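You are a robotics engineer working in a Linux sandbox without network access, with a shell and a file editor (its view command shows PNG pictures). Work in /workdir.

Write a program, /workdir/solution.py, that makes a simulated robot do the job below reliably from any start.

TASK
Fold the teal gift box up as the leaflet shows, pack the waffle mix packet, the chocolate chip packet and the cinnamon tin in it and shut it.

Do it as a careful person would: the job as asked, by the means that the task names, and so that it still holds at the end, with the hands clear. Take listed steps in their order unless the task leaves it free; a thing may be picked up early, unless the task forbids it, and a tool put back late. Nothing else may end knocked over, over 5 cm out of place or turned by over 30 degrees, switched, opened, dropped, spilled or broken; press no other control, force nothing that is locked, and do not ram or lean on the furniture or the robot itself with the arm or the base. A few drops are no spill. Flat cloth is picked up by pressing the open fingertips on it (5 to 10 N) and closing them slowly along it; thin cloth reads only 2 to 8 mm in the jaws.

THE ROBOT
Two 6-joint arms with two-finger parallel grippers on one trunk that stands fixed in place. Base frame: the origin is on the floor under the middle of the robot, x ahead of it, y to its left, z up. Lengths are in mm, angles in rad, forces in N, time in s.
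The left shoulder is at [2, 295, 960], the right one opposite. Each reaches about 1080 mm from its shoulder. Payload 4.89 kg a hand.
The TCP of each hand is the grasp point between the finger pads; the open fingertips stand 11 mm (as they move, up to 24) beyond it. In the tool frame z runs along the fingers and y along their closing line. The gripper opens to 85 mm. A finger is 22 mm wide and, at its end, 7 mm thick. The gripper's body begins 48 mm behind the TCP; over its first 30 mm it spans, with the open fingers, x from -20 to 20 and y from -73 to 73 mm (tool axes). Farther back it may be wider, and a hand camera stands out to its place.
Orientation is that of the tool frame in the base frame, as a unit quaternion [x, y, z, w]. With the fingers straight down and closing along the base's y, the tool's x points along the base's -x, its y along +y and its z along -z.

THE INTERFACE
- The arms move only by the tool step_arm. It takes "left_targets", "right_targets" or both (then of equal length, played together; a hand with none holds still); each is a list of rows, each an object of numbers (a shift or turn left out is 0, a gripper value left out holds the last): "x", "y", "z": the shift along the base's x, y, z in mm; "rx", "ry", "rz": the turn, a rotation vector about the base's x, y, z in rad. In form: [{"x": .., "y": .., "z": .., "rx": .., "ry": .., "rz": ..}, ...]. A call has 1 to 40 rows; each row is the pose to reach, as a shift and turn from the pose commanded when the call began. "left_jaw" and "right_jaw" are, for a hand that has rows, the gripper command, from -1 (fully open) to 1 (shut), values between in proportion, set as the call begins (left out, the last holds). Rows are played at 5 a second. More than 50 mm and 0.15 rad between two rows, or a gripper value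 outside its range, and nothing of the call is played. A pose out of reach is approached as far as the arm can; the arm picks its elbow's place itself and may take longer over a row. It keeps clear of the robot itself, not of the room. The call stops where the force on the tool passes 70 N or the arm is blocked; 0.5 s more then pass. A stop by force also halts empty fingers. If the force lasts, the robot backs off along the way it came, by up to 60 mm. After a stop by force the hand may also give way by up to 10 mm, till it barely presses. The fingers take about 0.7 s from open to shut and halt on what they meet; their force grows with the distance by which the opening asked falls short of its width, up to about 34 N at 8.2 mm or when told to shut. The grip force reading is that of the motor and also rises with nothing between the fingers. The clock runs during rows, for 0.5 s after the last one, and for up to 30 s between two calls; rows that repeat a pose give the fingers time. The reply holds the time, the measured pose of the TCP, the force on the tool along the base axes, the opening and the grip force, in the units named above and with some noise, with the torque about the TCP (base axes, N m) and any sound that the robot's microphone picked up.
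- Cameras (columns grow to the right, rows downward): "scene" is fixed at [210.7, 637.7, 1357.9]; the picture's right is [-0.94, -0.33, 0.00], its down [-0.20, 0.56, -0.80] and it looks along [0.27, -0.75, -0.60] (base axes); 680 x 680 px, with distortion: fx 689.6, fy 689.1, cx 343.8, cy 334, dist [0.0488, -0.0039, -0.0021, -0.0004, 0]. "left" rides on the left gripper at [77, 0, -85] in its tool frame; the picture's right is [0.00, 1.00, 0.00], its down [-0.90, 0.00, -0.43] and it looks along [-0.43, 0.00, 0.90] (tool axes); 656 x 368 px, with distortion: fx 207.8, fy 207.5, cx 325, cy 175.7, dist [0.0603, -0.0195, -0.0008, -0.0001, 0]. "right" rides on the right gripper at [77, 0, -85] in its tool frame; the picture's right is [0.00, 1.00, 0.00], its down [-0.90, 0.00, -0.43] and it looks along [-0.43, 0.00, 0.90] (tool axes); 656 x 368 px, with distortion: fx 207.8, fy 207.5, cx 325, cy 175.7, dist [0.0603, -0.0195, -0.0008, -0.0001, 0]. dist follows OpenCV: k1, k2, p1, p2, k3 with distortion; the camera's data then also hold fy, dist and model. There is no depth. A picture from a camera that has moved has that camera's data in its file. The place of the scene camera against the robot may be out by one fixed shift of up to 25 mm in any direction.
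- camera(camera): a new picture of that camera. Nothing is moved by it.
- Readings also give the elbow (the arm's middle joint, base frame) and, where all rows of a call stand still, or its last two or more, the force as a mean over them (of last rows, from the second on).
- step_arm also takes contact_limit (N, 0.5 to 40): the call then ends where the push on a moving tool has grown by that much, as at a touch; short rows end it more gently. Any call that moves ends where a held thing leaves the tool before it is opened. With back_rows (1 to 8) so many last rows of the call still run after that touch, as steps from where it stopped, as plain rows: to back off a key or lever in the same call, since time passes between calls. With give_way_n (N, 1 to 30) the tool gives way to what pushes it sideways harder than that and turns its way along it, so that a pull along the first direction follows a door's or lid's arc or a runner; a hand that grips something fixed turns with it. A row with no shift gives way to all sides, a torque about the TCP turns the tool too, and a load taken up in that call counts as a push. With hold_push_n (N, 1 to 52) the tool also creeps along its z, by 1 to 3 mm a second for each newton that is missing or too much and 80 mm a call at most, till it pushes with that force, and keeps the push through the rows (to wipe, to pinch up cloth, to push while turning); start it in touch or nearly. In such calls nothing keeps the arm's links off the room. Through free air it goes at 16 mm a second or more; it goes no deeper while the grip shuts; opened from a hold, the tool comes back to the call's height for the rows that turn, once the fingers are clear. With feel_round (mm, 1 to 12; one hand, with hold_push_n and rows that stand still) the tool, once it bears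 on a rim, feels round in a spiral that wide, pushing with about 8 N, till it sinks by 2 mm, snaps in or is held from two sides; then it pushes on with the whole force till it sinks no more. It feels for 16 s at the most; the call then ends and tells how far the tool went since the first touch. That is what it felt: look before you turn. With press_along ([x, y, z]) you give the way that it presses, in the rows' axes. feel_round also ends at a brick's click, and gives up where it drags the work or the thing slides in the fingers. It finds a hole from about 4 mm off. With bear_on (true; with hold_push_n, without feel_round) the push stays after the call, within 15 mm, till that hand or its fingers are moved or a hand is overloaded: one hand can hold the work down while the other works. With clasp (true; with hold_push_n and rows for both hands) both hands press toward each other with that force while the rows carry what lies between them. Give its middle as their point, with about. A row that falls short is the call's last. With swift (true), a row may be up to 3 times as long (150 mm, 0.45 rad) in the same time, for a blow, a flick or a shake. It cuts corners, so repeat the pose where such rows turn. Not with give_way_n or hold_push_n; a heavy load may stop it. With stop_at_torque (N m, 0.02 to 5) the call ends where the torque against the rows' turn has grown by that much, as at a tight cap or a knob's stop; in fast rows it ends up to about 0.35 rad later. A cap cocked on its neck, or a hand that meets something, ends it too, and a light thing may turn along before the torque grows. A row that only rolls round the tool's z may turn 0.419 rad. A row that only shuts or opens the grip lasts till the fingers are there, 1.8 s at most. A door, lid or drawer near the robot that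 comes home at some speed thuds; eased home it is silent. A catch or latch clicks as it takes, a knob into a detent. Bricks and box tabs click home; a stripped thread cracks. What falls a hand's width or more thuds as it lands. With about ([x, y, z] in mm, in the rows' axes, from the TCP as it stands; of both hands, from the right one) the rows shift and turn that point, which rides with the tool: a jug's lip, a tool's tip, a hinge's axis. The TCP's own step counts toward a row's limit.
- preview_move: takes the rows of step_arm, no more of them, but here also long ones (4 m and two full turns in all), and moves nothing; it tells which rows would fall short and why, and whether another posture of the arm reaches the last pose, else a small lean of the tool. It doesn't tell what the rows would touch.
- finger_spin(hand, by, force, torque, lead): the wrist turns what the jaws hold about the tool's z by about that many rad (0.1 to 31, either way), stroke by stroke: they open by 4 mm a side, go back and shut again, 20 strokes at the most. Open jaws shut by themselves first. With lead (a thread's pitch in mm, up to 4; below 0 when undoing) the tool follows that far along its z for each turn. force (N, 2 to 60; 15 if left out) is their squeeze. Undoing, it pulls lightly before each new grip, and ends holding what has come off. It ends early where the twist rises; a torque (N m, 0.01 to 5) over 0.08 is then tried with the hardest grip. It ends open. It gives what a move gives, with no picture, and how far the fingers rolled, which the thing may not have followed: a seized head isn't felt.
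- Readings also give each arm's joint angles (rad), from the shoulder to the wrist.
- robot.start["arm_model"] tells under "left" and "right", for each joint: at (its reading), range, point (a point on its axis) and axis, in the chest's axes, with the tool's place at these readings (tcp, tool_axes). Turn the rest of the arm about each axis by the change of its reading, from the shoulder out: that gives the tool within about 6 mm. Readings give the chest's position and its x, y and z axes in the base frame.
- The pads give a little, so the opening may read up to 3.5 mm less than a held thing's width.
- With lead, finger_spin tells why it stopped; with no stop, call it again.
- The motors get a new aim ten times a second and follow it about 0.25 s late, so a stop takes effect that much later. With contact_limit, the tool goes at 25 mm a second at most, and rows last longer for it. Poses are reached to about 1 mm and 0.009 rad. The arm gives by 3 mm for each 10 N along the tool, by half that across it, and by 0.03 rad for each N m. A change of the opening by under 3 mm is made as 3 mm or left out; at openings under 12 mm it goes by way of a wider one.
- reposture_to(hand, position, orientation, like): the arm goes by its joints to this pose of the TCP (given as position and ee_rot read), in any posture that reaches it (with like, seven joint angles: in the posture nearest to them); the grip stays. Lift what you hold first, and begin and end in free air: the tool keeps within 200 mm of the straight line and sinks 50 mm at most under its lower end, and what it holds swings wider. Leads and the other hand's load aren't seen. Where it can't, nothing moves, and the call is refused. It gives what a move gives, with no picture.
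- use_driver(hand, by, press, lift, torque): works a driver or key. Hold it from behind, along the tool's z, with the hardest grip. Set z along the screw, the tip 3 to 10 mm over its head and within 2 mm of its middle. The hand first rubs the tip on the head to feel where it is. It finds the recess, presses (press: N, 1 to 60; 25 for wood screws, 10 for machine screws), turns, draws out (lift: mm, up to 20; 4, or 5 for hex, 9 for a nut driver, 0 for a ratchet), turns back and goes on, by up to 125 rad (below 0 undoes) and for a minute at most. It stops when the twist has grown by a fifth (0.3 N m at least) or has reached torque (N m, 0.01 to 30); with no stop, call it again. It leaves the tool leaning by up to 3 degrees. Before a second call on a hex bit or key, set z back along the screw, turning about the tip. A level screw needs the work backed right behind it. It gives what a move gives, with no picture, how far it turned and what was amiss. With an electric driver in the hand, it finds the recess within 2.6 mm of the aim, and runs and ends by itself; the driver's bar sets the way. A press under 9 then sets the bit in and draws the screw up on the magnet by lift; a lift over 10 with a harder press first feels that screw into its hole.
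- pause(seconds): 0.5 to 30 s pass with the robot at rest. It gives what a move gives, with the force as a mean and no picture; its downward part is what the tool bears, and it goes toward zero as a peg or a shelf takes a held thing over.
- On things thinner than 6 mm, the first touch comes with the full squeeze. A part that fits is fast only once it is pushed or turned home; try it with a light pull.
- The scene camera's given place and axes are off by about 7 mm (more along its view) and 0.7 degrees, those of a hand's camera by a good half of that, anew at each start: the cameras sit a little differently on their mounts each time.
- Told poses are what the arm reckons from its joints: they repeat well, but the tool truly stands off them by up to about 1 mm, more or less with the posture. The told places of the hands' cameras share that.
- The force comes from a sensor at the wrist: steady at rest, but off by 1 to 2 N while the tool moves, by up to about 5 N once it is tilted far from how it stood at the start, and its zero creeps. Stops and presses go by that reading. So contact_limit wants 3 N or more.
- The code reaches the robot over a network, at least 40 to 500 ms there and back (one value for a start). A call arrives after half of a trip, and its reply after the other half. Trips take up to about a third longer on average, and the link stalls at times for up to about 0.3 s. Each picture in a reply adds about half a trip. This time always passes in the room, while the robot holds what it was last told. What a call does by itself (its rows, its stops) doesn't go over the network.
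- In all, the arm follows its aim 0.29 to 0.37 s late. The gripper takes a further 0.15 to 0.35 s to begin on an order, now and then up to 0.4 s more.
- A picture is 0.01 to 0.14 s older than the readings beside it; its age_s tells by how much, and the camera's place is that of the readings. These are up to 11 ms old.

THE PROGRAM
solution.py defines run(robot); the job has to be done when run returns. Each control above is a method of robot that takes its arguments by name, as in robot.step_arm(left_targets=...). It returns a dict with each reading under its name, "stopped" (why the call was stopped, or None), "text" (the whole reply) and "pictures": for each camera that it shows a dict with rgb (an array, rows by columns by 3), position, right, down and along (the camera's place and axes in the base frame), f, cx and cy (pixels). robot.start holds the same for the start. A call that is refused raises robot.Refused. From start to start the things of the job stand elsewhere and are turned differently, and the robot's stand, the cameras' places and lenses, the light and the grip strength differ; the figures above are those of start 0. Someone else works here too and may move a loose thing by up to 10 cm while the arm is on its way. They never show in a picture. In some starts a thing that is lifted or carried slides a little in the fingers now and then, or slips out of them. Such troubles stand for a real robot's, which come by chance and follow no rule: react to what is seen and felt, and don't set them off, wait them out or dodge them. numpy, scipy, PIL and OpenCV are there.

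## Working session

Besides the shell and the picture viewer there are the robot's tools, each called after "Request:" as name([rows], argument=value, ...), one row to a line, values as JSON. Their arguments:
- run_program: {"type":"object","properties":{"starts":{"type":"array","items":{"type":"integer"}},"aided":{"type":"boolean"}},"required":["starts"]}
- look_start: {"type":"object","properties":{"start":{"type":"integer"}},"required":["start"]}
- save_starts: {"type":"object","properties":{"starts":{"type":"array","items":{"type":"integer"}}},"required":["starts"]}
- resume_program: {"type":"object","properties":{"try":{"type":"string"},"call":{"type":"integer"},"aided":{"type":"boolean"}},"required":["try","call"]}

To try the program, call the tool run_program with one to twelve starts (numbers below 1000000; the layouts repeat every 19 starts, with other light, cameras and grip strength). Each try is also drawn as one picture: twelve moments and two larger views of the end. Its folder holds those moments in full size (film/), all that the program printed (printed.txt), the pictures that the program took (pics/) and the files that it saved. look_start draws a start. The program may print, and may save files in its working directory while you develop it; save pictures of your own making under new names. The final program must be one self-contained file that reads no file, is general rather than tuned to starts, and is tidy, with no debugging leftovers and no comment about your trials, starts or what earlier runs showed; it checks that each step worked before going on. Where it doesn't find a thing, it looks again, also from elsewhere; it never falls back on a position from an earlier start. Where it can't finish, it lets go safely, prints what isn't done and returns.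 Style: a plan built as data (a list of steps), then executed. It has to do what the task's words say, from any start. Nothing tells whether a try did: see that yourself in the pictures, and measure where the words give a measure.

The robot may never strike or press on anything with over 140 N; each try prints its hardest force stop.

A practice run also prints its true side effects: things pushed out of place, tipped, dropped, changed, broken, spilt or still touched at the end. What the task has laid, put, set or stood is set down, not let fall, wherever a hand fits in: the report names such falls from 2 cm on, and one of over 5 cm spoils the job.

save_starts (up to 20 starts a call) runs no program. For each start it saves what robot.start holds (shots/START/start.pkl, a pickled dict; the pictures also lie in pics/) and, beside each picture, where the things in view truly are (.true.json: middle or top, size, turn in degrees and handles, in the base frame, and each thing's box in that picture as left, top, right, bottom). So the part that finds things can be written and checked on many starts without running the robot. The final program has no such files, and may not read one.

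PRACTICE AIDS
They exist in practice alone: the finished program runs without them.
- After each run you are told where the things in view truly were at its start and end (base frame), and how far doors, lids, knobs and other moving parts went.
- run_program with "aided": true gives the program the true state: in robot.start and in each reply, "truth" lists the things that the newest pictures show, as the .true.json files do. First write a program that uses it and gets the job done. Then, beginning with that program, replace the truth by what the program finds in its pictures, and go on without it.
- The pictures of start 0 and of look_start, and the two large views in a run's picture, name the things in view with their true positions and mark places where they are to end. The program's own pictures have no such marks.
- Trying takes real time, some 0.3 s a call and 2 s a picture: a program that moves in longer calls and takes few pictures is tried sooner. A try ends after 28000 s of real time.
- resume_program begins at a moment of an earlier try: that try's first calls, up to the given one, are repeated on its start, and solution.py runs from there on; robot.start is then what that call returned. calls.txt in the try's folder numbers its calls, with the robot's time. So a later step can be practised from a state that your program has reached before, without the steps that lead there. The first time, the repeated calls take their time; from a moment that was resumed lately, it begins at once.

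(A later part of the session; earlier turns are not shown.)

```bash
cd /workdir; cat dev/p4_setup.py dev/p6_plan.py dev/devtail.py build.py
```

```text
# ---------------------------------------------------------------- looking about

TABLE_HEIGHT = 740     # a first guess; the pictures and a touch settle it


class Job:
    """The robot, and all that is known about the work."""

    def __init__(self, robot):
        self.robot, self.reply = robot, robot.start
        self.hands = {sign: Hand(self, sign) for sign in SIDES}
        self.box = flat_box(0, 0, TABLE_HEIGHT, 0)
        self.table = None
        self.sightings = {}
        self.packed = set()
        self.latched = set()
        self.clicks = 0

    def place(self):
        return vec(self.box['x'], self.box['y'])

    def free_height(self):
        """The height above the table from which the fingertips are clear of the box."""
        return 130 if self.box['back wall'] < 10 else 250

    def worker(self):
        """The hand that raises the front and back wall: the one farther from the box."""
        return self.hands[-1 if self.table.stations()[0][1] > -10 else 1]


def require(condition, otherwise):
    if not condition:
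        raise Trouble(otherwise)


def stand_by(hand):
    """Takes a hand out of the other one's way."""
    job = hand.job
    rest = hand.over(vec(480, 400 * hand.sign, job.box['z'] + 260), attitude(0, 0, -90))
    if np.linalg.norm(hand.aim.place - rest.place) > 90:
        hand.lift_to(job.free_height())
        hand.move(rest)


def view_from(hand, x, y, height, roll=-90, tilt=0):
    """A picture with the camera at a place in the base frame, this high above the table."""
    axes = turn(Z, roll) @ attitude(tilt)
    pose = hand.over(vec(x, y, hand.job.box['z'] + height), axes, CAMERA)
    hand.lift_to(hand.job.free_height())
    hand.move(pose, pose, gap=OPEN)
    return hand.view()


def scan(job, height, shift=0):
    """Pictures of the whole work area."""
    views = []
    for hand in job.hands.values():
        stand_by(hand.other)
        views += [view_from(hand, 480 + shift, hand.sign * (y + shift), height)
                  for y in (60, 230, 400)]
    return views


def survey(job):
    """Finds the blank, the table and the items, and calibrates the cameras on the blank."""
    views = scan(job, 300)
    box = find_blank(views, job.box['z'])
    if box is None:
        views += scan(job, 420, 40)
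        box = find_blank(views, job.box['z'])
    require(box, 'the flat box was not found')
    x, y = placed([(50, 0)], vec(box['x'], box['y']), box['heading'])[0]
    for hand in job.hands.values():
        stand_by(hand.other)
        views += [view_from(hand, x - 30, y, 280, 0, 12),
                  view_from(hand, x, y - 30 * hand.sign, 280, 90, 12)]
    mounts = [hand.mount for hand in job.hands.values()]
    fit = fit_box(views, box, dict(x=20, y=20, z=20, heading=5), (14, 10, 6, 4, 3), mounts)
    require(fit.share > 0.75, 'the pictures of the flat box do not agree')
    job.box = fit.box
    job.table = Table(views, job.box)
    guesses = [guess_item(job, item, views)[0] for item in ITEMS]

    job.box['z'] = feel_height(job, hand, guesses) - CARD
    job.box = fit_box(views, job.box, dict(x=20, y=20, heading=5), (8, 4, 3), mounts).box
    job.table = Table(views, job.box)
    job.sightings = {}
    for item in ITEMS:
        job.sightings[item] = search_item(job, item, views)
    job.surveyed(views)  #DEV


def feel_height(job, hand, sightings):
    """Touches the blank where no item lies."""
    def room(spot):
        place = placed([spot], job.place(), job.box['heading'])[0]
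        return min(place[0] - 230, *(np.linalg.norm(place - seen.place) for seen in sightings))

    spot = placed([max([(0, 0), (85, 0), (50, 50), (50, -50), (150, 0)], key=room)],
                  job.place(), job.box['heading'])[0]
    at = [hand.over(vec(*spot, job.box['z'] + height), attitude()) for height in (130, 40, 20, -20)]
    hand.move(*at[:3], gap=SHUT)
    hand.feel(at[3])
    height = hand.pose().place[2] - tip_depth(SHUT)
    hand.lift_to(130)
    return height


def unclaimed(job, item, grid):
    """The cells at which no other item is known to lie."""
    return ~grid.cover(footprint(other, *seen[:2], 8) for other, seen in job.sightings.items()
                       if other is not item and ITEMS.index(other) < ITEMS.index(item))


def guess_item(job, item, views):
    """Where an item may be by each of some views, the likeliest place first."""
    grid, table = Grid(*REACHED, 3), job.table
    open_top = table.grid.room(table.large) < 16
    open_top = cv2.resize((open_top & table.top).astype(np.uint8), grid.xy.shape[1::-1]) > 0
    allowed = open_top & unclaimed(job, item, grid)
    return sorted((find_item(item, view, job.box['z'], grid, allowed) for view in views),
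                  key=lambda seen: -seen.score)


def look_for(job, item, view, place, radius):
    """The item's sighting near a place, or None."""
    grid = Grid(place - radius - 60, place + radius + 60, 2)
    near = np.linalg.norm(grid.xy - place, axis=-1) < radius
    seen = find_item(item, view, job.box['z'] + 1, grid, near & unclaimed(job, item, grid))
    job.saw(item, seen)  #DEV
    return seen if seen.score > SURE else None


def look_down_at(job, item, place, height):
    hand = job.hands[1 if place[1] > 0 else -1]
    stand_by(hand.other)
    height = max(height, job.free_height() + 110)
    view = view_from(hand, np.clip(place[0], 380, 680), place[1] + 0.12 * height * hand.sign, height)
    return look_for(job, item, view, place, 130)


def search_item(job, item, views=()):
    """Finds an item in the given pictures or in new ones, and confirms a doubtful find."""
    for height, shift in ((0, 0), (360, -50), (420, 70)):
        views = scan(job, height, shift) if height else views
        guesses = guess_item(job, item, views)
        for guess in guesses[:3]:
            job.saw(item, guess)  #DEV
            if guess.score > SURE + 0.08:
                return guess
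            seen = guess.score > 0.1 and look_down_at(job, item, guess.place, 240)
            if seen:
                return seen
    raise Trouble(f'the {item.name} was not found')


# ---------------------------------------------------------------- handling the items

GRASP_TILT = -12     # the wrist leans toward the camera's side, and so away from the open lid
CARRY = 34           # how high an item is carried over the table
SQUEEZE = 4          # how far the opening asked lies under an item's width


def grasp_pose(hand, item, place, roll, lift=0):
    """The pose in which a hand holds an item whose underside is lift above the table."""
    return hand.over(vec(*place, hand.job.box['z'] + 7 + lift),
                     turn(Z, roll) @ attitude(GRASP_TILT), tips(item.width))


def rolls_for(hand, item, heading):
    """The rolls at which a hand's jaws close across an item."""
    if item is TIN:
        return range(-135, 46, 15)
    return [roll for roll in wrap(heading * hand.sign, 180) + vec(-180, 0) if -145 < roll < 55]


def crowding(job, hand, item, pose):
    """How far the open gripper would cut into the room that other things need."""
    balls = hand.balls(pose, item.width + 20)
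    rotations, shifts = panel_frames(job.box)
    card = np.einsum('nij,nj->ni', rotations[EDGE_OWNER], EDGE_PLACE) + shifts[EDGE_OWNER]
    things = [card[card[:, 2] > job.box['z'] + 6]]
    cells = job.table.grid.points(job.box['z'] + 8)
    things.append(cells[job.table.large | job.table.grid.cover(
        footprint(other, *seen[:2]) for other, seen in job.sightings.items() if other is not item)])
    things = np.vstack(things)
    things = things[np.linalg.norm(things[:, :2] - pose.place[:2], axis=1) < 200]
    gaps = np.linalg.norm(things[:, None] - balls[:, :3], axis=-1) - balls[:, 3]
    return max(0, 6 - gaps.min(initial=6))


def choose_grasp(job, item, seen, also=None):
    """The hand and roll with which to take an item; also is a place that it must reach too."""
    options = []
    for hand in job.hands.values():
        for roll in rolls_for(hand, item, seen.heading):
            cost = (10 * crowding(job, hand, item, grasp_pose(hand, item, seen.place, roll))
                    - hand.sign * (seen.place[1] - job.box['y']) / 20 + abs(roll + 30) / 20)
            options.append((cost, hand, roll))
    for _, hand, roll in sorted(options, key=lambda option: option[0]):
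        stand_by(hand.other)
        pose = grasp_pose(hand, item, seen.place, roll)
        poses = [drawn_back(pose, 110), pose]
        if also:
            poses.append(grasp_pose(hand, item, also[0], parked_roll(hand, item, also[1])))
        if hand.reaches(*poses):
            return hand, roll
    raise Trouble(f'the {item.name} is out of reach')


def parked_roll(hand, item, heading):
    return -90 if heading else 0


def pick(job, item, also=None):
    """Looks at an item from close by and grips it. Returns the hand."""
    for _ in range(5):
        aim = job.sightings[item]
        hand, roll = choose_grasp(job, item, aim, also)
        above = drawn_back(grasp_pose(hand, item, aim.place, roll), 105)
        if np.linalg.norm(above.place - hand.aim.place) > 60:
            hand.lift_to(job.free_height())
            hand.move(shifted(above, Z * (job.free_height() - 105)))
        hand.move(above, above, gap=OPEN)
        seen = job.sightings[item] = (
            look_for(job, item, hand.view(), aim.place, 110)
            or look_down_at(job, item, aim.place, 300) or search_item(job, item))
        turned = 0 if item is TIN else wrap(seen.heading - aim.heading, 180) * hand.sign
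        if (np.linalg.norm(seen.place - aim.place) < 12 and abs(turned) < 10
                and np.linalg.norm(above.place - hand.aim.place) < 10):
            break
    else:
        raise Trouble(f'the {item.name} does not stay in one place')
    pose = grasp_pose(hand, item, seen.place, roll + turned)
    hand.move(drawn_back(pose, 70), drawn_back(pose, 30), step=20, gap=item.width + 20)
    require(not hand.move(pose, step=4, contact_limit=5), f'a finger met the {item.name}')
    hand.stay(2, gap=item.width - SQUEEZE)
    job.note('gripped', item.name, hand.name, round(roll), hand.gap(), hand.reading('gripper_force'))  #DEV
    hand.holding, hand.dropped = item, False
    return hand


def carry(hand, item, *poses):
    hand.move(*poses, step=30)
    job = hand.job; job.note('carried', hand.gap(), hand.reading('gripper_force'), hand.dropped)  #DEV
    require(not hand.dropped, f'the {item.name} slipped out of the fingers')


def set_down(hand, item, slack):
    """Lowers a held item till it rests on something, and opens the fingers by slack."""
    hand.move(hand.by(0, 0, 2.5 - hand.where(tips(item.width))[2]), step=2, contact_limit=3)
    hand.job.note('down', hand.where(tips(item.width)), hand.force())  #DEV
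    hand.stay(2, gap=item.width + slack)
    hand.holding = None


def in_the_way(job):
    needed = job.table.needed(job.box)
    return [item for item, seen in job.sightings.items()
            if (needed & job.table.grid.cover([footprint(item, *seen[:2], 5)])).any()]


def clear_space(job):
    """Puts aside the items that lie where the box will be worked on."""
    for _ in range(2 * len(ITEMS)):
        if not in_the_way(job):
            return
        item = max(in_the_way(job), key=lambda item: item.length)
        place, heading = job.table.parking(item, job.sightings, job.table.needed(job.box))
        hand = pick(job, item, (place, heading))
        roll = parked_roll(hand, item, heading)
        carry(hand, item, hand.by(0, 0, CARRY), grasp_pose(hand, item, place, roll, CARRY),
              grasp_pose(hand, item, place, roll, 9))
        set_down(hand, item, 16)
        above = drawn_back(hand.aim, 105)
        hand.move(drawn_back(hand.aim, 30), above, above)
        job.sightings[item] = look_for(job, item, hand.view(), place, 60) or search_item(job, item)


# ---------------------------------------------------------------- laying the blank ready

def look_at_blank(job, hand):
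    """Measures the flat blank anew."""
    stand_by(hand.other)
    x, y = placed([(60, 0)], job.place(), job.box['heading'])[0]
    views = [view_from(hand, x, y + 10 * hand.sign, 330, -90, 14)]
    for _ in range(2):
        box = find_blank(views, job.box['z'])
        fit = box and fit_box(views, box, dict(x=20, y=20, heading=5), (14, 8, 4, 3))
        if fit and fit.share > 0.8 and fit.matched > 150:
            job.box = fit.box
            job.fitted('blank', fit)  #DEV
            return views[0]
        views = scan(job, 330)
    raise Trouble('the flat box was not found again')


def blank_ready(job):
    miss = job.place() - job.table.stations()[0]
    return -9 < miss[0] < 6 and abs(miss[1]) < 10 and abs(wrap(job.box['heading'])) < 2.5


def slide_blank(job):
    """Drags the blank with the open fingertips till its front wall faces the robot."""
    hand = job.worker()
    for _ in range(10):
        view = look_at_blank(job, hand)
        for item, seen in job.sightings.items():
            job.sightings[item] = look_for(job, item, view, seen.place, 130) or seen
        if in_the_way(job):
            clear_space(job)
            continue
        if blank_ready(job):
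            return
        way = job.table.slide(job.box, job.table.stations()[0])
        way = [leg for leg in way if abs(leg[1] - wrap(job.box['heading'])) < 45]
        roll = -90 * round(wrap(job.box['heading']) * hand.sign / 90 - 0.1)

        def pressing(place, heading, height):
            spot = placed([(50, 0)], place, heading)[0]
            return hand.over(vec(*spot, job.box['z'] + CARD + height),
                             attitude(0, 0, roll + heading * hand.sign), tips(OPEN))

        start = job.place(), wrap(job.box['heading'])
        hand.move(*(pressing(*start, height) for height in (110, 20, 7)), gap=OPEN)
        hand.feel(pressing(*start, -8))
        hand.stay(3, hold_push_n=20, bear_on=True)
        hand.move(*(pressing(*leg, hand.aim.place[2] - pressing(*start, 0).place[2]) for leg in way),
                  step=10, hold_push_n=20)
        job.note('drag', *start, '->', *way[-1], hand.force())  #DEV
        (job.box['x'], job.box['y']), job.box['heading'] = way[-1]


# ---------------------------------------------------------------- the plan

Step = namedtuple('Step', 'name action arguments done')

PLAN = [
    Step('find the box and the items', survey, (), lambda job: len(job.sightings) == len(ITEMS)),
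    Step('clear the work space', clear_space, (), lambda job: not in_the_way(job)),
    Step('lay the flat box ready', slide_blank, (), blank_ready),
]


def let_go(job):
    for hand in job.hands.values():
        if hand.holding in ITEMS and not hand.dropped:
            set_down(hand, hand.holding, 10)
        hand.holding = None
        hand.lift_to(job.free_height())


def run(robot):
    job = Job(robot)
    for number, step in enumerate(PLAN):
        if job.skips(number): continue  #DEV
        for _ in range(4):
            try:
                job.begins(number, step)  #DEV
                step.action(job, *step.arguments)
                require(step.done(job), 'the check afterwards failed')
                break
            except (Trouble, robot.Refused) as trouble:
                print(f'{step.name}: {trouble}')
                job.note('TROUBLE', traceback.format_exc()[-600:])  #DEV
                let_go(job)
        else:
            print('Not done: ' + '; '.join(step.name for step in PLAN[number:]))
            return
    job.begins(len(PLAN), None)  #DEV


# ================= development only
import time as _time, base64 as _b64
RESUME = None; STOP = None
class _Robot:
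    def __init__(s, r): s.r, s.n, s.start, s.Refused, s.truth, s.fresh, s.clock = r, 0, r.start, r.Refused, {}, set(), 0; s.take(r.start)
    def take(s, o):
        t = o.get('truth'); s.clock = o.get('clock', s.clock)
        if t:
            t = {x['name'].replace('teal gift box ', ''): x for x in (t.get('things', t) if isinstance(t, dict) else t)}
            s.truth.update(t); s.fresh |= set(t)
    def __getattr__(s, k):
        def f(**kw):
            if k == 'step_arm': s.fresh = set()
            o = getattr(s.r, k)(**kw); s.n += 1; s.take(o); return o
        return f
_log = None
def _note(job, *a):
    global _log
    _log = _log or open('log.txt', 'w')
    print(f'[{job.robot.n}]', *[round(x, 1) if isinstance(x, float) else x for x in a], file=_log, flush=True)
def _told(job, hand, reply, rows, options):
    ex = [l for l in reply['text'].split('\n') if not l.startswith(('clock', 'left_', 'right_', 'chest', 'left joints', 'right joints', 'stops so far')) and 'changed by as much' not in l]
    f = np.linalg.norm(hand.reading('ft_force'))
    if ex or (f > 12 and 'hold_push_n' not in options): job.note('  #', hand.name, ' | '.join(ex)[:170], hand.where(), 'F', hand.force())
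def _saw(job, item, seen):
    t = job.robot.truth.get(item.name)
    job.note('saw', item.name[:4], seen.place, round(seen.heading), 'score %.2f' % seen.score, *(['err', seen.place - t['centre'][:2], round(wrap(seen.heading - t['yaw'], 180)), 'tilt', t['tilt']] if t else []))
def _short(n): return ''.join(w[0] for w in n.split()) if n != 'lid' else 'lid'
def _fitted(job, tag, fit, views=None):
    b, T = fit.box, job.robot.truth; t = T.get('teal gift box'); s = ''
    if t and 'teal gift box' in job.robot.fresh: s = 'err ' + str(vec(b['x'] - t['centre'][0], b['y'] - t['centre'][1], wrap(b['heading'] - t['yaw'] - 90))) + (f" tilt {t['tilt']}" if t['tilt'] else '')
    ang = []
    for n in CREASES:
        tr = T[n]['now'] if n in job.robot.fresh else None
        if abs(b[n]) > 2.5 or (tr is not None and abs(tr) > 2.5):
            ang.append(f"{_short(n)}={b[n]:.0f}" + ('?' if tr is None else '' if abs(tr - b[n]) < 2.5 else f'({tr:.0f})'))
    job.note('LOOK', tag, vec(b['x'], b['y'], b['heading']), s, f'n={fit.matched} {fit.share:.2f}', *ang)
def _surveyed(job, views):
    t = job.table; job.fitted('survey', Fit(job.box, {}, 0, 0))
    job.note('z', job.box['z'], 'table', t.near, t.right, t.left, *t.stations(), *[h.mount for h in job.hands.values()])
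    pickle.dump(dict(views=[vars(v) | dict(rgb=v.rgb.astype(np.uint8)) for v in views], box=job.box, truth=job.robot.truth), open('survey.pkl', 'wb'))
def _state(job):
    return dict(box=job.box, table=job.table and {k: (np.packbits(v), v.shape) if isinstance(v, np.ndarray) else v for k, v in vars(job.table).items() if k != 'grid'},
                sightings={i.name: tuple(s) for i, s in job.sightings.items()}, packed=[i.name for i in job.packed], latched=job.latched,
                hands={k: (h.mount, tuple(h.aim), h.holding) for k, h in job.hands.items()}, reply={k: v for k, v in job.reply.items() if k not in ('pictures', 'truth')},
                extra={k: v for k, v in vars(job).items() if k not in ('robot', 'reply', 'hands', 'box', 'table', 'sightings', 'packed', 'latched')})
def _begins(job, number, step):
    job.note('=====', number, step and step.name, 't', job.robot.clock, 'real', round(_time.time() - _T0))
    pickle.dump((number, job.robot.n, _state(job)), open(f'state{number}_{job.robot.n}.pkl', 'wb'))
    if STOP is not None and number >= STOP: raise _Stop
def _skips(job, number):
    if not RESUME: return False
    n, job.robot.n0, st = pickle.loads(_b64.b64decode(RESUME))
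    if number == 0:
        job.robot.n = job.robot.n0; I = {i.name: i for i in ITEMS}
        job.box, job.latched, job.reply = st['box'], st['latched'], st['reply']; vars(job).update(st['extra'])
        job.table = Table.__new__(Table); job.table.grid = Grid(*REACHED, 4)
        for k, v in st['table'].items(): setattr(job.table, k, np.unpackbits(v[0])[:np.prod(v[1])].reshape(v[1]) > 0 if isinstance(v, tuple) else v)
        job.sightings = {I[k]: Sighting(*v) for k, v in st['sightings'].items()}; job.packed = {I[k] for k in st['packed']}
        for k, (m, a, h) in st['hands'].items(): job.hands[k].mount, job.hands[k].aim, job.hands[k].holding = m, Pose(*a), h
    return number < n
class _Stop(BaseException): pass
Job.note, Job.told, Job.saw, Job.fitted, Job.surveyed, Job.begins, Job.skips = _note, _told, _saw, _fitted, _surveyed, _begins, _skips
_run = run
def run(robot):
    global _T0; _T0 = _time.time()
    try: _run(_Robot(robot))
    except _Stop: pass
"""build.py [final] [stop=N] [resume=runs/X/stateN_C.pkl] [files...]"""
import sys,re,glob,base64
final='final' in sys.argv; opt=dict(a.split('=') for a in sys.argv if '=' in a)
parts=[a for a in sys.argv[1:] if a.endswith('.py')] or sorted(glob.glob('dev/p?_*.py'))+([] if final else ['dev/devtail.py'])
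s=''.join(open(p).read() for p in parts)
if final: s=''.join(l for l in s.splitlines(True) if not l.rstrip().endswith('#DEV'))
if 'stop' in opt: s=s.replace('STOP = None',f"STOP = {opt['stop']}")
if 'resume' in opt: s=s.replace('RESUME = None',f"RESUME = {base64.b64encode(open(opt['resume'],'rb').read())!r}")
open('solution.py','w').write(s); compile(s,'solution.py','exec'); print(len(s.splitlines()),'lines')
```

```bash
cd /workdir; cat dev/p1_vision.py dev/p2_scene.py
```

```text
# ---------------------------------------------------------------- pictures

class View:
    """One picture of a hand camera, with the places of the grippers that hide parts of it."""

    def __init__(self, picture, mount, balls):
        self.rgb = np.asarray(picture['rgb'], np.float32)
        self.told_eye = np.array(picture['position'], float)
        self.told_axes = np.array([picture[axis] for axis in ('right', 'down', 'along')], float)
        self.focal = vec(picture['f'], picture.get('fy', picture['f']))
        self.centre = vec(picture['cx'], picture['cy'])
        self.lens = np.array(picture.get('dist', [0] * 5), float)
        self.mount = mount
        self.balls = balls[np.linalg.norm(balls[:, :3] - self.told_eye, axis=1) > balls[:, 3]]

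    def place(self, mount=None):
        """The camera's true place and axes; mount is its shift and turn from the told ones."""
        mount = self.mount if mount is None else mount
        fix = Rotation.from_rotvec(mount[3:], degrees=True).as_matrix()
        return self.told_eye + mount[:3] @ self.told_axes, fix @ self.told_axes

    def pixels(self, points):
        """Where points of the base frame show; far outside the picture if they don't."""
        eye, axes = self.place()
        x, y, depth = np.moveaxis((points - eye) @ axes.T, -1, 0)
        ahead = depth > 0.45 * np.hypot(x, y)
        x, y = (np.where(ahead, c / np.maximum(depth, 1e-6), 0) for c in (x, y))
        k1, k2, p1, p2, k3 = self.lens
        r2 = x * x + y * y
        gain = 1 + r2 * (k1 + r2 * (k2 + r2 * k3))
        bent = np.stack([x * gain + 2 * p1 * x * y + p2 * (r2 + 2 * x * x),
                         y * gain + 2 * p2 * x * y + p1 * (r2 + 2 * y * y)], -1)
        return np.where(ahead[..., None], bent * self.focal + self.centre, -99).astype(np.float32)

    def shows(self, points):
        """Which points lie in the picture with no gripper in front of them."""
        pixels = self.pixels(points)
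        inside = np.all((pixels > 1) & (pixels < vec(*self.rgb.shape[1::-1]) - 2), axis=-1)
        eye = self.place()[0]
        rays, toward = points - eye, self.balls[:, :3] - eye
        distance = np.linalg.norm(rays, axis=-1, keepdims=True)
        along = rays @ toward.T / distance
        miss = (toward ** 2).sum(axis=1) - along ** 2
        hidden = (miss < self.balls[:, 3] ** 2) & (along > 0) & (along < distance + 30)
        return inside & ~hidden.any(axis=-1)

    def colours(self, points):
        """The colours at a two-dimensional array of points."""
        return cv2.remap(self.rgb, self.pixels(points), None, cv2.INTER_LINEAR)

    def ray_grid(self, step):
        """Unit rays through an even spread of pixels."""
        rows, columns = self.rgb.shape[:2]
        grid = np.mgrid[3:columns - 3:step, 3:rows - 3:step].reshape(2, -1).T
        plain = cv2.undistortPoints(((grid - self.centre) / self.focal)[:, None],
                                    np.eye(3), self.lens)[:, 0]
        return unit(np.column_stack([plain, np.ones(len(plain))])) @ self.place()[1]


def tealness(colours):
    """From 0 for the table and for grey things to 1 for the card, in light or shade."""
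    red, green = colours[..., 0], colours[..., 1]
    return np.clip(((green - red) / (green + red + 8) + 0.02) / 0.18, 0, 1)


# ---------------------------------------------------------------- measuring the box

def find_edges(view, box, reach):
    """Matches the box's outline, as it should show, to the picture within reach pixels.

    Returns for each match the outline sample, its place on the face toward the camera, the
    weight and, in the camera's axes, the plane of sight in which the edge was found; then the
    number of samples that should show against the surroundings.
    """
    frames = rotations, shifts = panel_frames(box)
    eye, axes = view.place()
    own = rotations[EDGE_OWNER]
    points = np.einsum('nij,nj->ni', own, EDGE_PLACE) + shifts[EDGE_OWNER]
    face = np.sign(np.einsum('ni,ni->n', own[:, :, 2], eye - points))[:, None] * CARD / 2
    points = points + face * own[:, :, 2]
    outward = np.einsum('nij,nj->ni', own, EDGE_NORMAL)
    distance = np.linalg.norm(points - eye, axis=1, keepdims=True)
    across = unit(np.cross(np.cross(outward, own[:, :, 2]), points - eye))
    across *= np.sign(np.einsum('ni,ni->n', across, outward))[:, None]
    pixel = across * distance / view.focal[0]
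    middle = points - face * own[:, :, 2]
    before, behind = (cast(frames, eye, middle + side * 2.5 * pixel - eye)[0] for side in (-1, 1))
    free = behind < 0
    bend = np.abs(np.einsum('ni,ni->n', own[:, :, 2], rotations[behind][:, :, 2]))
    fit = (before == EDGE_OWNER) & (free | (bend < cos(35)))
    fit &= view.shows(points + 3 * pixel) & view.shows(points - 3 * pixel)
    chosen = np.flatnonzero(fit)
    if not len(chosen):
        return chosen, np.zeros((0, 3)), np.zeros(0), np.zeros((0, 3)), 0

    offsets = np.arange(-reach - 3, reach + 3.1, 0.5)
    strips = points[chosen, None] + offsets[:, None] * pixel[chosen, None]
    colours = cv2.blur(view.colours(strips), (3, 1))
    teal, green = tealness(colours), np.log(colours[..., 1] + 12)
    inner, outer = slice(2, -10), slice(10, -2)
    free = free[chosen, None]
    shade = np.abs(green[:, 4:-8] - green[:, 8:-4]) * np.minimum(teal[:, inner], teal[:, outer])
    strength = np.where(free, teal[:, inner] - teal[:, outer], np.minimum(4 * shade, 1))
    signal = np.where(free, colours[..., 1] - colours[..., 0], green)
    slope = signal[:, 5:-7] - signal[:, 7:-5]
    slope = np.where(free, np.maximum(slope, 0), np.abs(slope))
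    slope = slope / (slope.max(axis=1, keepdims=True) + 1e-6)
    offsets = offsets[6:-6]
    score = strength * (0.3 + slope) * (1 - 0.4 * np.abs(offsets) / reach)
    best = np.where(view.shows(strips[:, outer]), score, 0).argmax(axis=1)
    near = slope ** 2 * (np.abs(offsets - offsets[best, None]) < 1.6)
    found = (near * offsets).sum(axis=1) / (near.sum(axis=1) + 1e-9)
    good = (strength[np.arange(len(best)), best] > 0.5) & (np.abs(offsets[best]) < reach)

    chosen, found = chosen[good], found[good, None]
    sight = unit(points[chosen] + found * pixel[chosen] - eye)
    normal = unit(across[chosen] - sight * np.einsum('ni,ni->n', across[chosen], sight)[:, None])
    planes = normal @ axes.T * view.focal[0] / distance[chosen]
    weights = np.where(free[good, 0], 1, 0.5)
    return chosen, EDGE_PLACE[chosen] + face[chosen] * Z, weights, planes, free.sum()


Fit = namedtuple('Fit', 'box doubt matched share')


def fit_box(views, box, leeway, reaches=(10, 6, 4, 3), mounts=()):
    """Adjusts the values named in leeway (each with its spread) till the outline fits.

    The camera mounts given are adjusted too, in place. The result tells the remaining doubt
    of each value, and the number and the share of the silhouette's samples that fit.
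    """
    names, count = list(leeway), len(leeway)
    spread = np.concatenate([list(leeway.values())] + [[3, 3, 3, .3, .3, .3]] * len(mounts))
    prior = np.concatenate([[box[name] for name in names], np.zeros(6 * len(mounts))])
    values = np.concatenate([prior[:count], *mounts])

    def state(values):
        return {**box, **dict(zip(names, values))}

    def misses(values):
        rotations, shifts = panel_frames(state(values))
        trial = {id(mount): values[count + 6 * k:][:6] for k, mount in enumerate(mounts)}
        result = []
        for view, (chosen, places, _, planes, _) in zip(views, matches):
            eye, axes = view.place(trial.get(id(view.mount)))
            owners = EDGE_OWNER[chosen]
            points = np.einsum('nij,nj->ni', rotations[owners], places) + shifts[owners]
            result.append(np.einsum('ni,ni->n', (points - eye) @ axes.T, planes))
        return np.concatenate(result)

    for reach in reaches:
        matches = [find_edges(view, state(values), reach) for view in views]
        trust = np.concatenate([match[2] for match in matches]) ** 2 / 4
        miss = misses(values)
        slopes = np.column_stack([(misses(values + step) - miss) / step.sum()
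                                  for step in np.diag(spread / 100)])
        change = np.zeros(len(values))
        for scale in np.geomspace(reach, max(0.7, reach / 5), 6):
            weights = trust / (1 + ((miss + slopes @ change) / scale) ** 2) ** 2
            stiffness = slopes.T @ (weights[:, None] * slopes) + np.diag(spread ** -2.0)
            change = -np.linalg.solve(stiffness, slopes.T @ (weights * miss)
                                      + (values - prior) / spread ** 2)
        values = values + change
        for k, mount in enumerate(mounts):
            mount[:] = values[count + 6 * k:][:6]
    doubt = np.sqrt(np.diag(np.linalg.inv(stiffness)))
    fit_box.last = (matches, misses(values))  #DEV
    matched = int(((np.abs(misses(values)) < 1.5) & (trust == 1 / 4)).sum())
    expected = sum(match[4] for match in matches)
    return Fit(state(values), dict(zip(names, doubt)), matched, matched / max(expected, 1))


class Silhouette:
    """Scores states of the box by how well they cover the teal in some views."""

    def __init__(self, views, box, step=5):
        self.parts = []
        middle = box_frame(box)[0] + 60 * Z
        for view in views:
            eye, rays = view.place()[0], view.ray_grid(step)
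            rays = rays[np.linalg.norm(np.cross(rays, middle - eye), axis=1) < 300]
            rays = rays[view.shows(eye + 300 * rays)]
            if len(rays):
                teal = tealness(view.colours(eye + 300 * rays[:, None]))[:, 0]
                self.parts.append((eye, rays, 2 * teal - 1))

    def score(self, box):
        frames = panel_frames(box)
        return sum(votes[cast(frames, eye, rays)[0] >= 0].sum() for eye, rays, votes in self.parts)

    def search(self, box, options, rounds=1):
        """Tries the options of each value in turn, and keeps what is clearly better."""
        best = self.score(box)
        for _ in range(rounds):
            for name, values in options.items():
                scores = [self.score({**box, name: value}) for value in values]
                if max(scores) > best + 3:
                    best, box = max(scores), {**box, name: float(values[np.argmax(scores)])}
        return box


# ---------------------------------------------------------------- the things on the table

class Grid:
    """Square cells on a level plane; rows go along x and columns along y."""

    def __init__(self, low, high, step):
        self.low, self.step = vec(*low), step
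        axes = (np.arange(a, b, step) for a, b in zip(low, high))
        self.xy = np.stack(np.meshgrid(*axes, indexing='ij'), -1).astype(float)

    def points(self, z):
        return np.dstack([self.xy, np.full(self.xy.shape[:2], z)])

    def shown(self, view, z):
        """The cells that a view shows."""
        coarse = view.shows(self.points(z)[::3, ::3]).astype(np.uint8)
        return cv2.erode(cv2.resize(coarse, self.xy.shape[1::-1]), np.ones((3, 3))) > 0

    def cover(self, outlines):
        """The cells inside any of some outlines."""
        mask = np.zeros(self.xy.shape[:2], np.uint8)
        for outline in outlines:
            cells = (np.asarray(outline)[:, :2] - self.low) / self.step
            cv2.fillPoly(mask, [np.round(cells[:, ::-1] * 16).astype(np.int32)], 1, shift=4)
        return mask > 0

    def room(self, mask):
        """For each cell, the distance to the nearest one outside the mask."""
        return cv2.distanceTransform(np.pad(mask, 1).astype(np.uint8), cv2.DIST_L2,
                                     5)[1:-1, 1:-1] * self.step

    def peak(self, values):
        cell = np.unravel_index(np.argmax(values), values.shape)
        return float(values[cell]), self.xy[cell]


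REACHED = (140, -560), (920, 620)     # the part of the table that the hands can work on


def stencil(step, radius):
    return Grid([-(radius // step) * step] * 2, [radius + 0.1] * 2, step)


def placed(points, place, heading):
    """Points of a thing's own plane in the base frame's x and y."""
    return np.asarray(points, float)[:, :2] @ turn(Z, heading)[:2, :2].T + place[:2]


def blank_outlines(place, heading):
    return [placed(panel.outline, place, heading) for panel in PANELS]


def find_blank(views, z):
    """Roughly where the flat blank lies, or None."""
    grid = Grid(*REACHED, 5)
    votes, seen = 0, 0
    for view in views:
        shown = grid.shown(view, z)
        votes = votes + shown * (2 * tealness(view.colours(grid.points(z))) - 1)
        seen = seen + shown
    votes = (votes / np.maximum(seen, 1)).astype(np.float32)
    found = []
    for heading in range(-180, 180, 4):
        shape = stencil(5, 290).cover(blank_outlines(vec(0, 0), heading)).astype(np.float32)
        match = cv2.filter2D(votes, -1, shape / shape.sum(), borderType=cv2.BORDER_CONSTANT)
        found.append((*grid.peak(match), heading))
    score, place, heading = max(found, key=lambda entry: entry[0])
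    return flat_box(*place, z, heading) if score > 0.55 else None


Item = namedtuple('Item', 'name length width height channels')
WAFFLE = Item('waffle mix packet', 80, 44, 18, (0.3, 0.7, -1))
CHOCOLATE = Item('chocolate chip packet', 70, 36, 17, (1, -1, 0))
TIN = Item('cinnamon tin', 40, 40, 17, (0, 0, -1))
ITEMS = (CHOCOLATE, WAFFLE, TIN)     # the most distinct one first
SURE = 0.36                          # the contrast from which a close view is trusted

Sighting = namedtuple('Sighting', 'place heading score')


def rim_probes(item):
    """Stretches of points on an item's rim, and of points on the white within it."""
    if item is TIN:
        angles = np.arange(0, 360, 7.5).reshape(8, 6)
        around = np.stack([cos(angles), sin(angles)], -1)
        return 23 * around, 16.5 * around
    share = np.linspace(0.05, 0.95, 10)

    def frame(a, b):
        stretches = [[(sign * a * s, side * b) for s in share]
                     for sign in (1, -1) for side in (1, -1)]
        return np.array(stretches + [[(sign * a, b * (2 * s - 1)) for s in share]
                                     for sign in (1, -1)])

    a, b = item.length / 2, item.width / 2
    return frame(a - 1.5, b - 1.2), frame(a - 8.5, b - 8)


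def rim_signal(item, colours):
    """High on the item's rim and low on its label."""
    return np.log(colours + 6) @ np.array(item.channels, np.float32)


def weakest(contrasts):
    return np.sort(contrasts, axis=0)[:2].mean(axis=0)


def find_item(item, view, z, grid, allowed=True):
    """The best match for an item that rests at height z, at a cell of the grid."""
    top = z + item.height
    signal = rim_signal(item, view.colours(grid.points(top)))
    allowed = allowed & (grid.room(grid.shown(view, top)) > item.width / 2)
    rims, labels = rim_probes(item)
    radius = int(item.length / 1.6 / grid.step) + 2
    best = Sighting(vec(0, 0), 0, -1)
    for heading in [0] if item is TIN else range(0, 180, 9):
        contrasts = []
        for rim, label in zip(rims, labels):
            kernel = np.zeros((2 * radius + 1,) * 2, np.float32)
            for points, weight in ((rim, 1), (label, -1)):
                cells = np.round(placed(points, vec(0, 0), heading) / grid.step).astype(int)
                np.add.at(kernel, tuple((cells + radius).T), weight / len(points))
            contrasts.append(cv2.filter2D(signal, -1, kernel))
        score, place = grid.peak(np.where(allowed, weakest(contrasts), -1))
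        if score > best.score:
            best = Sighting(place, heading, score)
    return sharpen(item, view, top, best) if best.score > 0 else best


def sharpen(item, view, top, sighting):
    """Refines a sighting to a fraction of a millimetre."""
    probes = np.array(rim_probes(item))

    def contrasts(pose):
        points = placed(probes.reshape(-1, 2), pose, pose[2])
        points = np.column_stack([points, np.full(len(points), top)])[None]
        rim, label = rim_signal(item, view.colours(points)).reshape(probes.shape[:3]).mean(axis=2)
        return rim - label if view.shows(points).mean() > 0.9 else np.full(len(rim), -1.0)

    moves = np.array(np.meshgrid(*[(0, -1, 1)] * 3)).reshape(3, -1).T * (1, 1, item is not TIN)
    pose = vec(*sighting.place, sighting.heading)
    for step in (1.5, 1.5, 1, 0.5):
        pose = max(pose + step * moves,
                   key=lambda trial: np.sqrt(np.maximum(contrasts(trial), 0)).sum())
    return Sighting(pose[:2], pose[2], float(weakest(contrasts(pose))))


def rectangle(u_low, u_high, v_low, v_high):
    return [(u_low, v_low), (u_high, v_low), (u_high, v_high), (u_low, v_high)]


def footprint(item, place, heading, margin=0):
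    a, b = item.length / 2 + margin, item.width / 2 + margin
    if item is TIN:
        return placed([(a * cos(k), a * sin(k)) for k in range(0, 360, 30)], place, 0)
    return placed(rectangle(-a, a, -b, b), place, heading)


def table_edge(layers, start):
    """Going down from row start, the row at which the wood ends all along it."""
    step = layers[:, :-4] - layers[:, 4:]
    change = np.abs(step[..., 0] - step[..., 2]) + 0.2 * np.abs(step[..., 1])
    strength = np.zeros(start)
    for row in range(start):
        known = change[:, row][np.isfinite(change[:, row])]
        if len(known) > 30:
            strength[row] = np.quantile(known, 0.25)
    row = np.flatnonzero(strength >= min(0.6 * strength.max(), 0.25))[-1]
    table_edge.log.append(vec(strength[max(row - 4, 0):row + 1].max(), strength.max(), strength[row + 3:].max(initial=0)) * 10)  #DEV
    return row + 1


table_edge.log = []  #DEV
class Table:
    """The table's near and right edge, and what stands on it besides the things of the job."""

    def __init__(self, views, box):
        self.grid = grid = Grid(*REACHED, 4)
        x, y = grid.xy[..., 0], grid.xy[..., 1]
        apart = grid.room(~grid.cover(blank_outlines(vec(box['x'], box['y']), box['heading'])))
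        layers = np.array([np.log(cv2.blur(view.colours(grid.points(box['z'])), (2, 2)) + 6)
                           for view in views])
        layers[~np.array([grid.shown(view, box['z']) & (apart > 5) for view in views])] = np.nan

        row, column = ((vec(box['x'], box['y']) - grid.low) / grid.step).astype(int)
        row = table_edge(layers[:, :, max(column - 35, 0):column + 110], row)
        column = table_edge(layers[:, row + 3:row + 95].swapaxes(1, 2), column)
        self.near, self.right = grid.xy[row, column]
        self.top = (x > self.near) & (y > self.right)

        bare = self.bare_wood(views, layers, self.top & (apart < 120))
        other = (~bare & (apart > 6) & self.top).astype(np.uint8)
        other = cv2.morphologyEx(other, cv2.MORPH_CLOSE, np.ones((2, 2)))
        cv2.fillPoly(other, cv2.findContours(other, cv2.RETR_EXTERNAL, cv2.CHAIN_APPROX_NONE)[0], 1)
        self.large = cv2.morphologyEx(other, cv2.MORPH_OPEN, np.ones((17, 17))) > 0
        self.clear = (bare | (apart < 8)) & self.top & ~self.large
        beside = self.large & (x < self.near + 340) & (y > box['y'])
        self.left = y[beside].min(initial=REACHED[1][1])

    @staticmethod
    def bare_wood(views, layers, around):
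        """The cells that look like those around the blank, each in its brightest view."""
        tint = np.full(layers.shape[1:], -9.0)
        for view, layer in zip(views, layers):
            wood = layers[[other.mount is view.mount for other in views]][:, around].reshape(-1, 3)
            layer = layer - np.median(wood[wood[:, 1] >= np.nanmedian(wood[:, 1])], axis=0)
            brighter = layer[..., 1] > tint[..., 1]
            tint[brighter] = layer[brighter]
        warmth = tint[..., 0] - tint[..., 2]
        return (warmth > -0.2) & (warmth < 0.45) & (tint[..., 1] > -0.8)

    def far(self, low, high):
        """How far ahead the table is free between two values of y."""
        x, y = self.grid.xy[..., 0], self.grid.xy[..., 1]
        strip = (y > max(low, self.right + 30)) & (y < min(high, self.left - 20))
        return x[self.large & strip & (x > self.near + 340)].min(initial=REACHED[1][0])

    def stations(self):
        """Where the box is to stand for its front wall, for its back wall, and for the rest."""
        y = min(max(20, self.right + 205), self.left - 230)
        far = self.far(y - 110, y + 110)
        x = min(max(self.near + 145, 440), far - 285)
        last_y = max(min(y, self.left - 270, 0), self.right + 150)
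        last_x = max(min(self.far(last_y - 130, last_y + 130) - 195, 480), x)
        return vec(x, y), vec(min(x, far - 315), y), vec(last_x, last_y)

    def slide(self, box, goal):
        """Places and headings by which the flat blank gets to goal, clear of the large things."""
        start, heading = vec(box['x'], box['y']), wrap(box['heading'])
        count = int(max(np.linalg.norm(goal - start) / 20, abs(heading) / 5)) + 2
        middle, way = vec(50, 0, 0)[None], []
        for share in np.linspace(0, 1, count + 1)[1:]:
            turned = heading * (1 - share)
            place = (placed(middle, start, heading) * (1 - share) + placed(middle, goal, 0) * share
                     - placed(middle, vec(0, 0), turned))[0]
            for _ in range(30):
                corners = placed(CORNERS, place, turned)
                tip = corners[corners[:, 0].argmax()]
                excess = vec(tip[0] + 10 - self.far(tip[1] - 100, tip[1] + 100),
                             corners[:, 1].max() + 10 - self.left)
                place = place - np.clip(excess, 0, 5)
            way.append((place, turned))
        return way + [(goal, 0)]

    def needed(self, box):
        """The cells over which the box and the fingertips will pass."""
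        first, second, last = self.stations()
        outlines = blank_outlines(vec(box['x'], box['y']), box['heading'])
        for place, heading in self.slide(box, first) + [(second, 0)]:
            outlines += blank_outlines(place, heading)
        outlines += [placed(rectangle(-150, -100, -75, 75), first, 0),
                     placed(rectangle(250, 330, -75, 75), second, 0),
                     placed(rectangle(-25, 25, -245, 245), last, 0),
                     placed(rectangle(-130, 170, -170, 170), last, 0)]
        outlines += [placed(rectangle(-60, 60, -212, 212), place, 0)
                     for place in np.linspace(second, last, 8)]
        return self.grid.cover(outlines)

    def parking(self, item, sightings, needed):
        """A place and heading for an item, out of the way and with room for the fingers."""
        grid, start = self.grid, sightings[item].place
        prints = {other: footprint(other, *seen[:2], 14) for other, seen in sightings.items()}
        clear = (self.clear | grid.cover(prints.values())) & ~self.large
        others = grid.cover(footprint(other, *seen[:2]) for other, seen in sightings.items()
                            if other is not item)
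        free = grid.room(clear & self.top & ~needed & ~others)
        roomy = grid.room((clear | ~self.top) & ~others)
        options = []
        for heading in (0, 90):
            shape = stencil(grid.step, 60)
            body = shape.cover([footprint(item, vec(0, 0), heading)]).astype(np.uint8)
            reach = item.width / 2 + 16
            jaws = shape.cover([placed(rectangle(-11, 11, -reach, reach), vec(0, 0), heading)])
            margin = np.minimum(cv2.erode(free, body), cv2.erode(roomy, jaws.astype(np.uint8)))
            merit = np.minimum(margin, 22) - 0.012 * np.linalg.norm(grid.xy - start, axis=-1)
            merit, place = grid.peak(np.where((margin > 0) & (grid.xy[..., 0] > 330), merit, -99))
            options.append((merit, place, heading))
        merit, place, heading = max(options, key=lambda option: option[0])
        Table.merit = merit  #DEV
        if merit == -99:
            raise Trouble(f'no free place for the {item.name}')
        return place, heading
```

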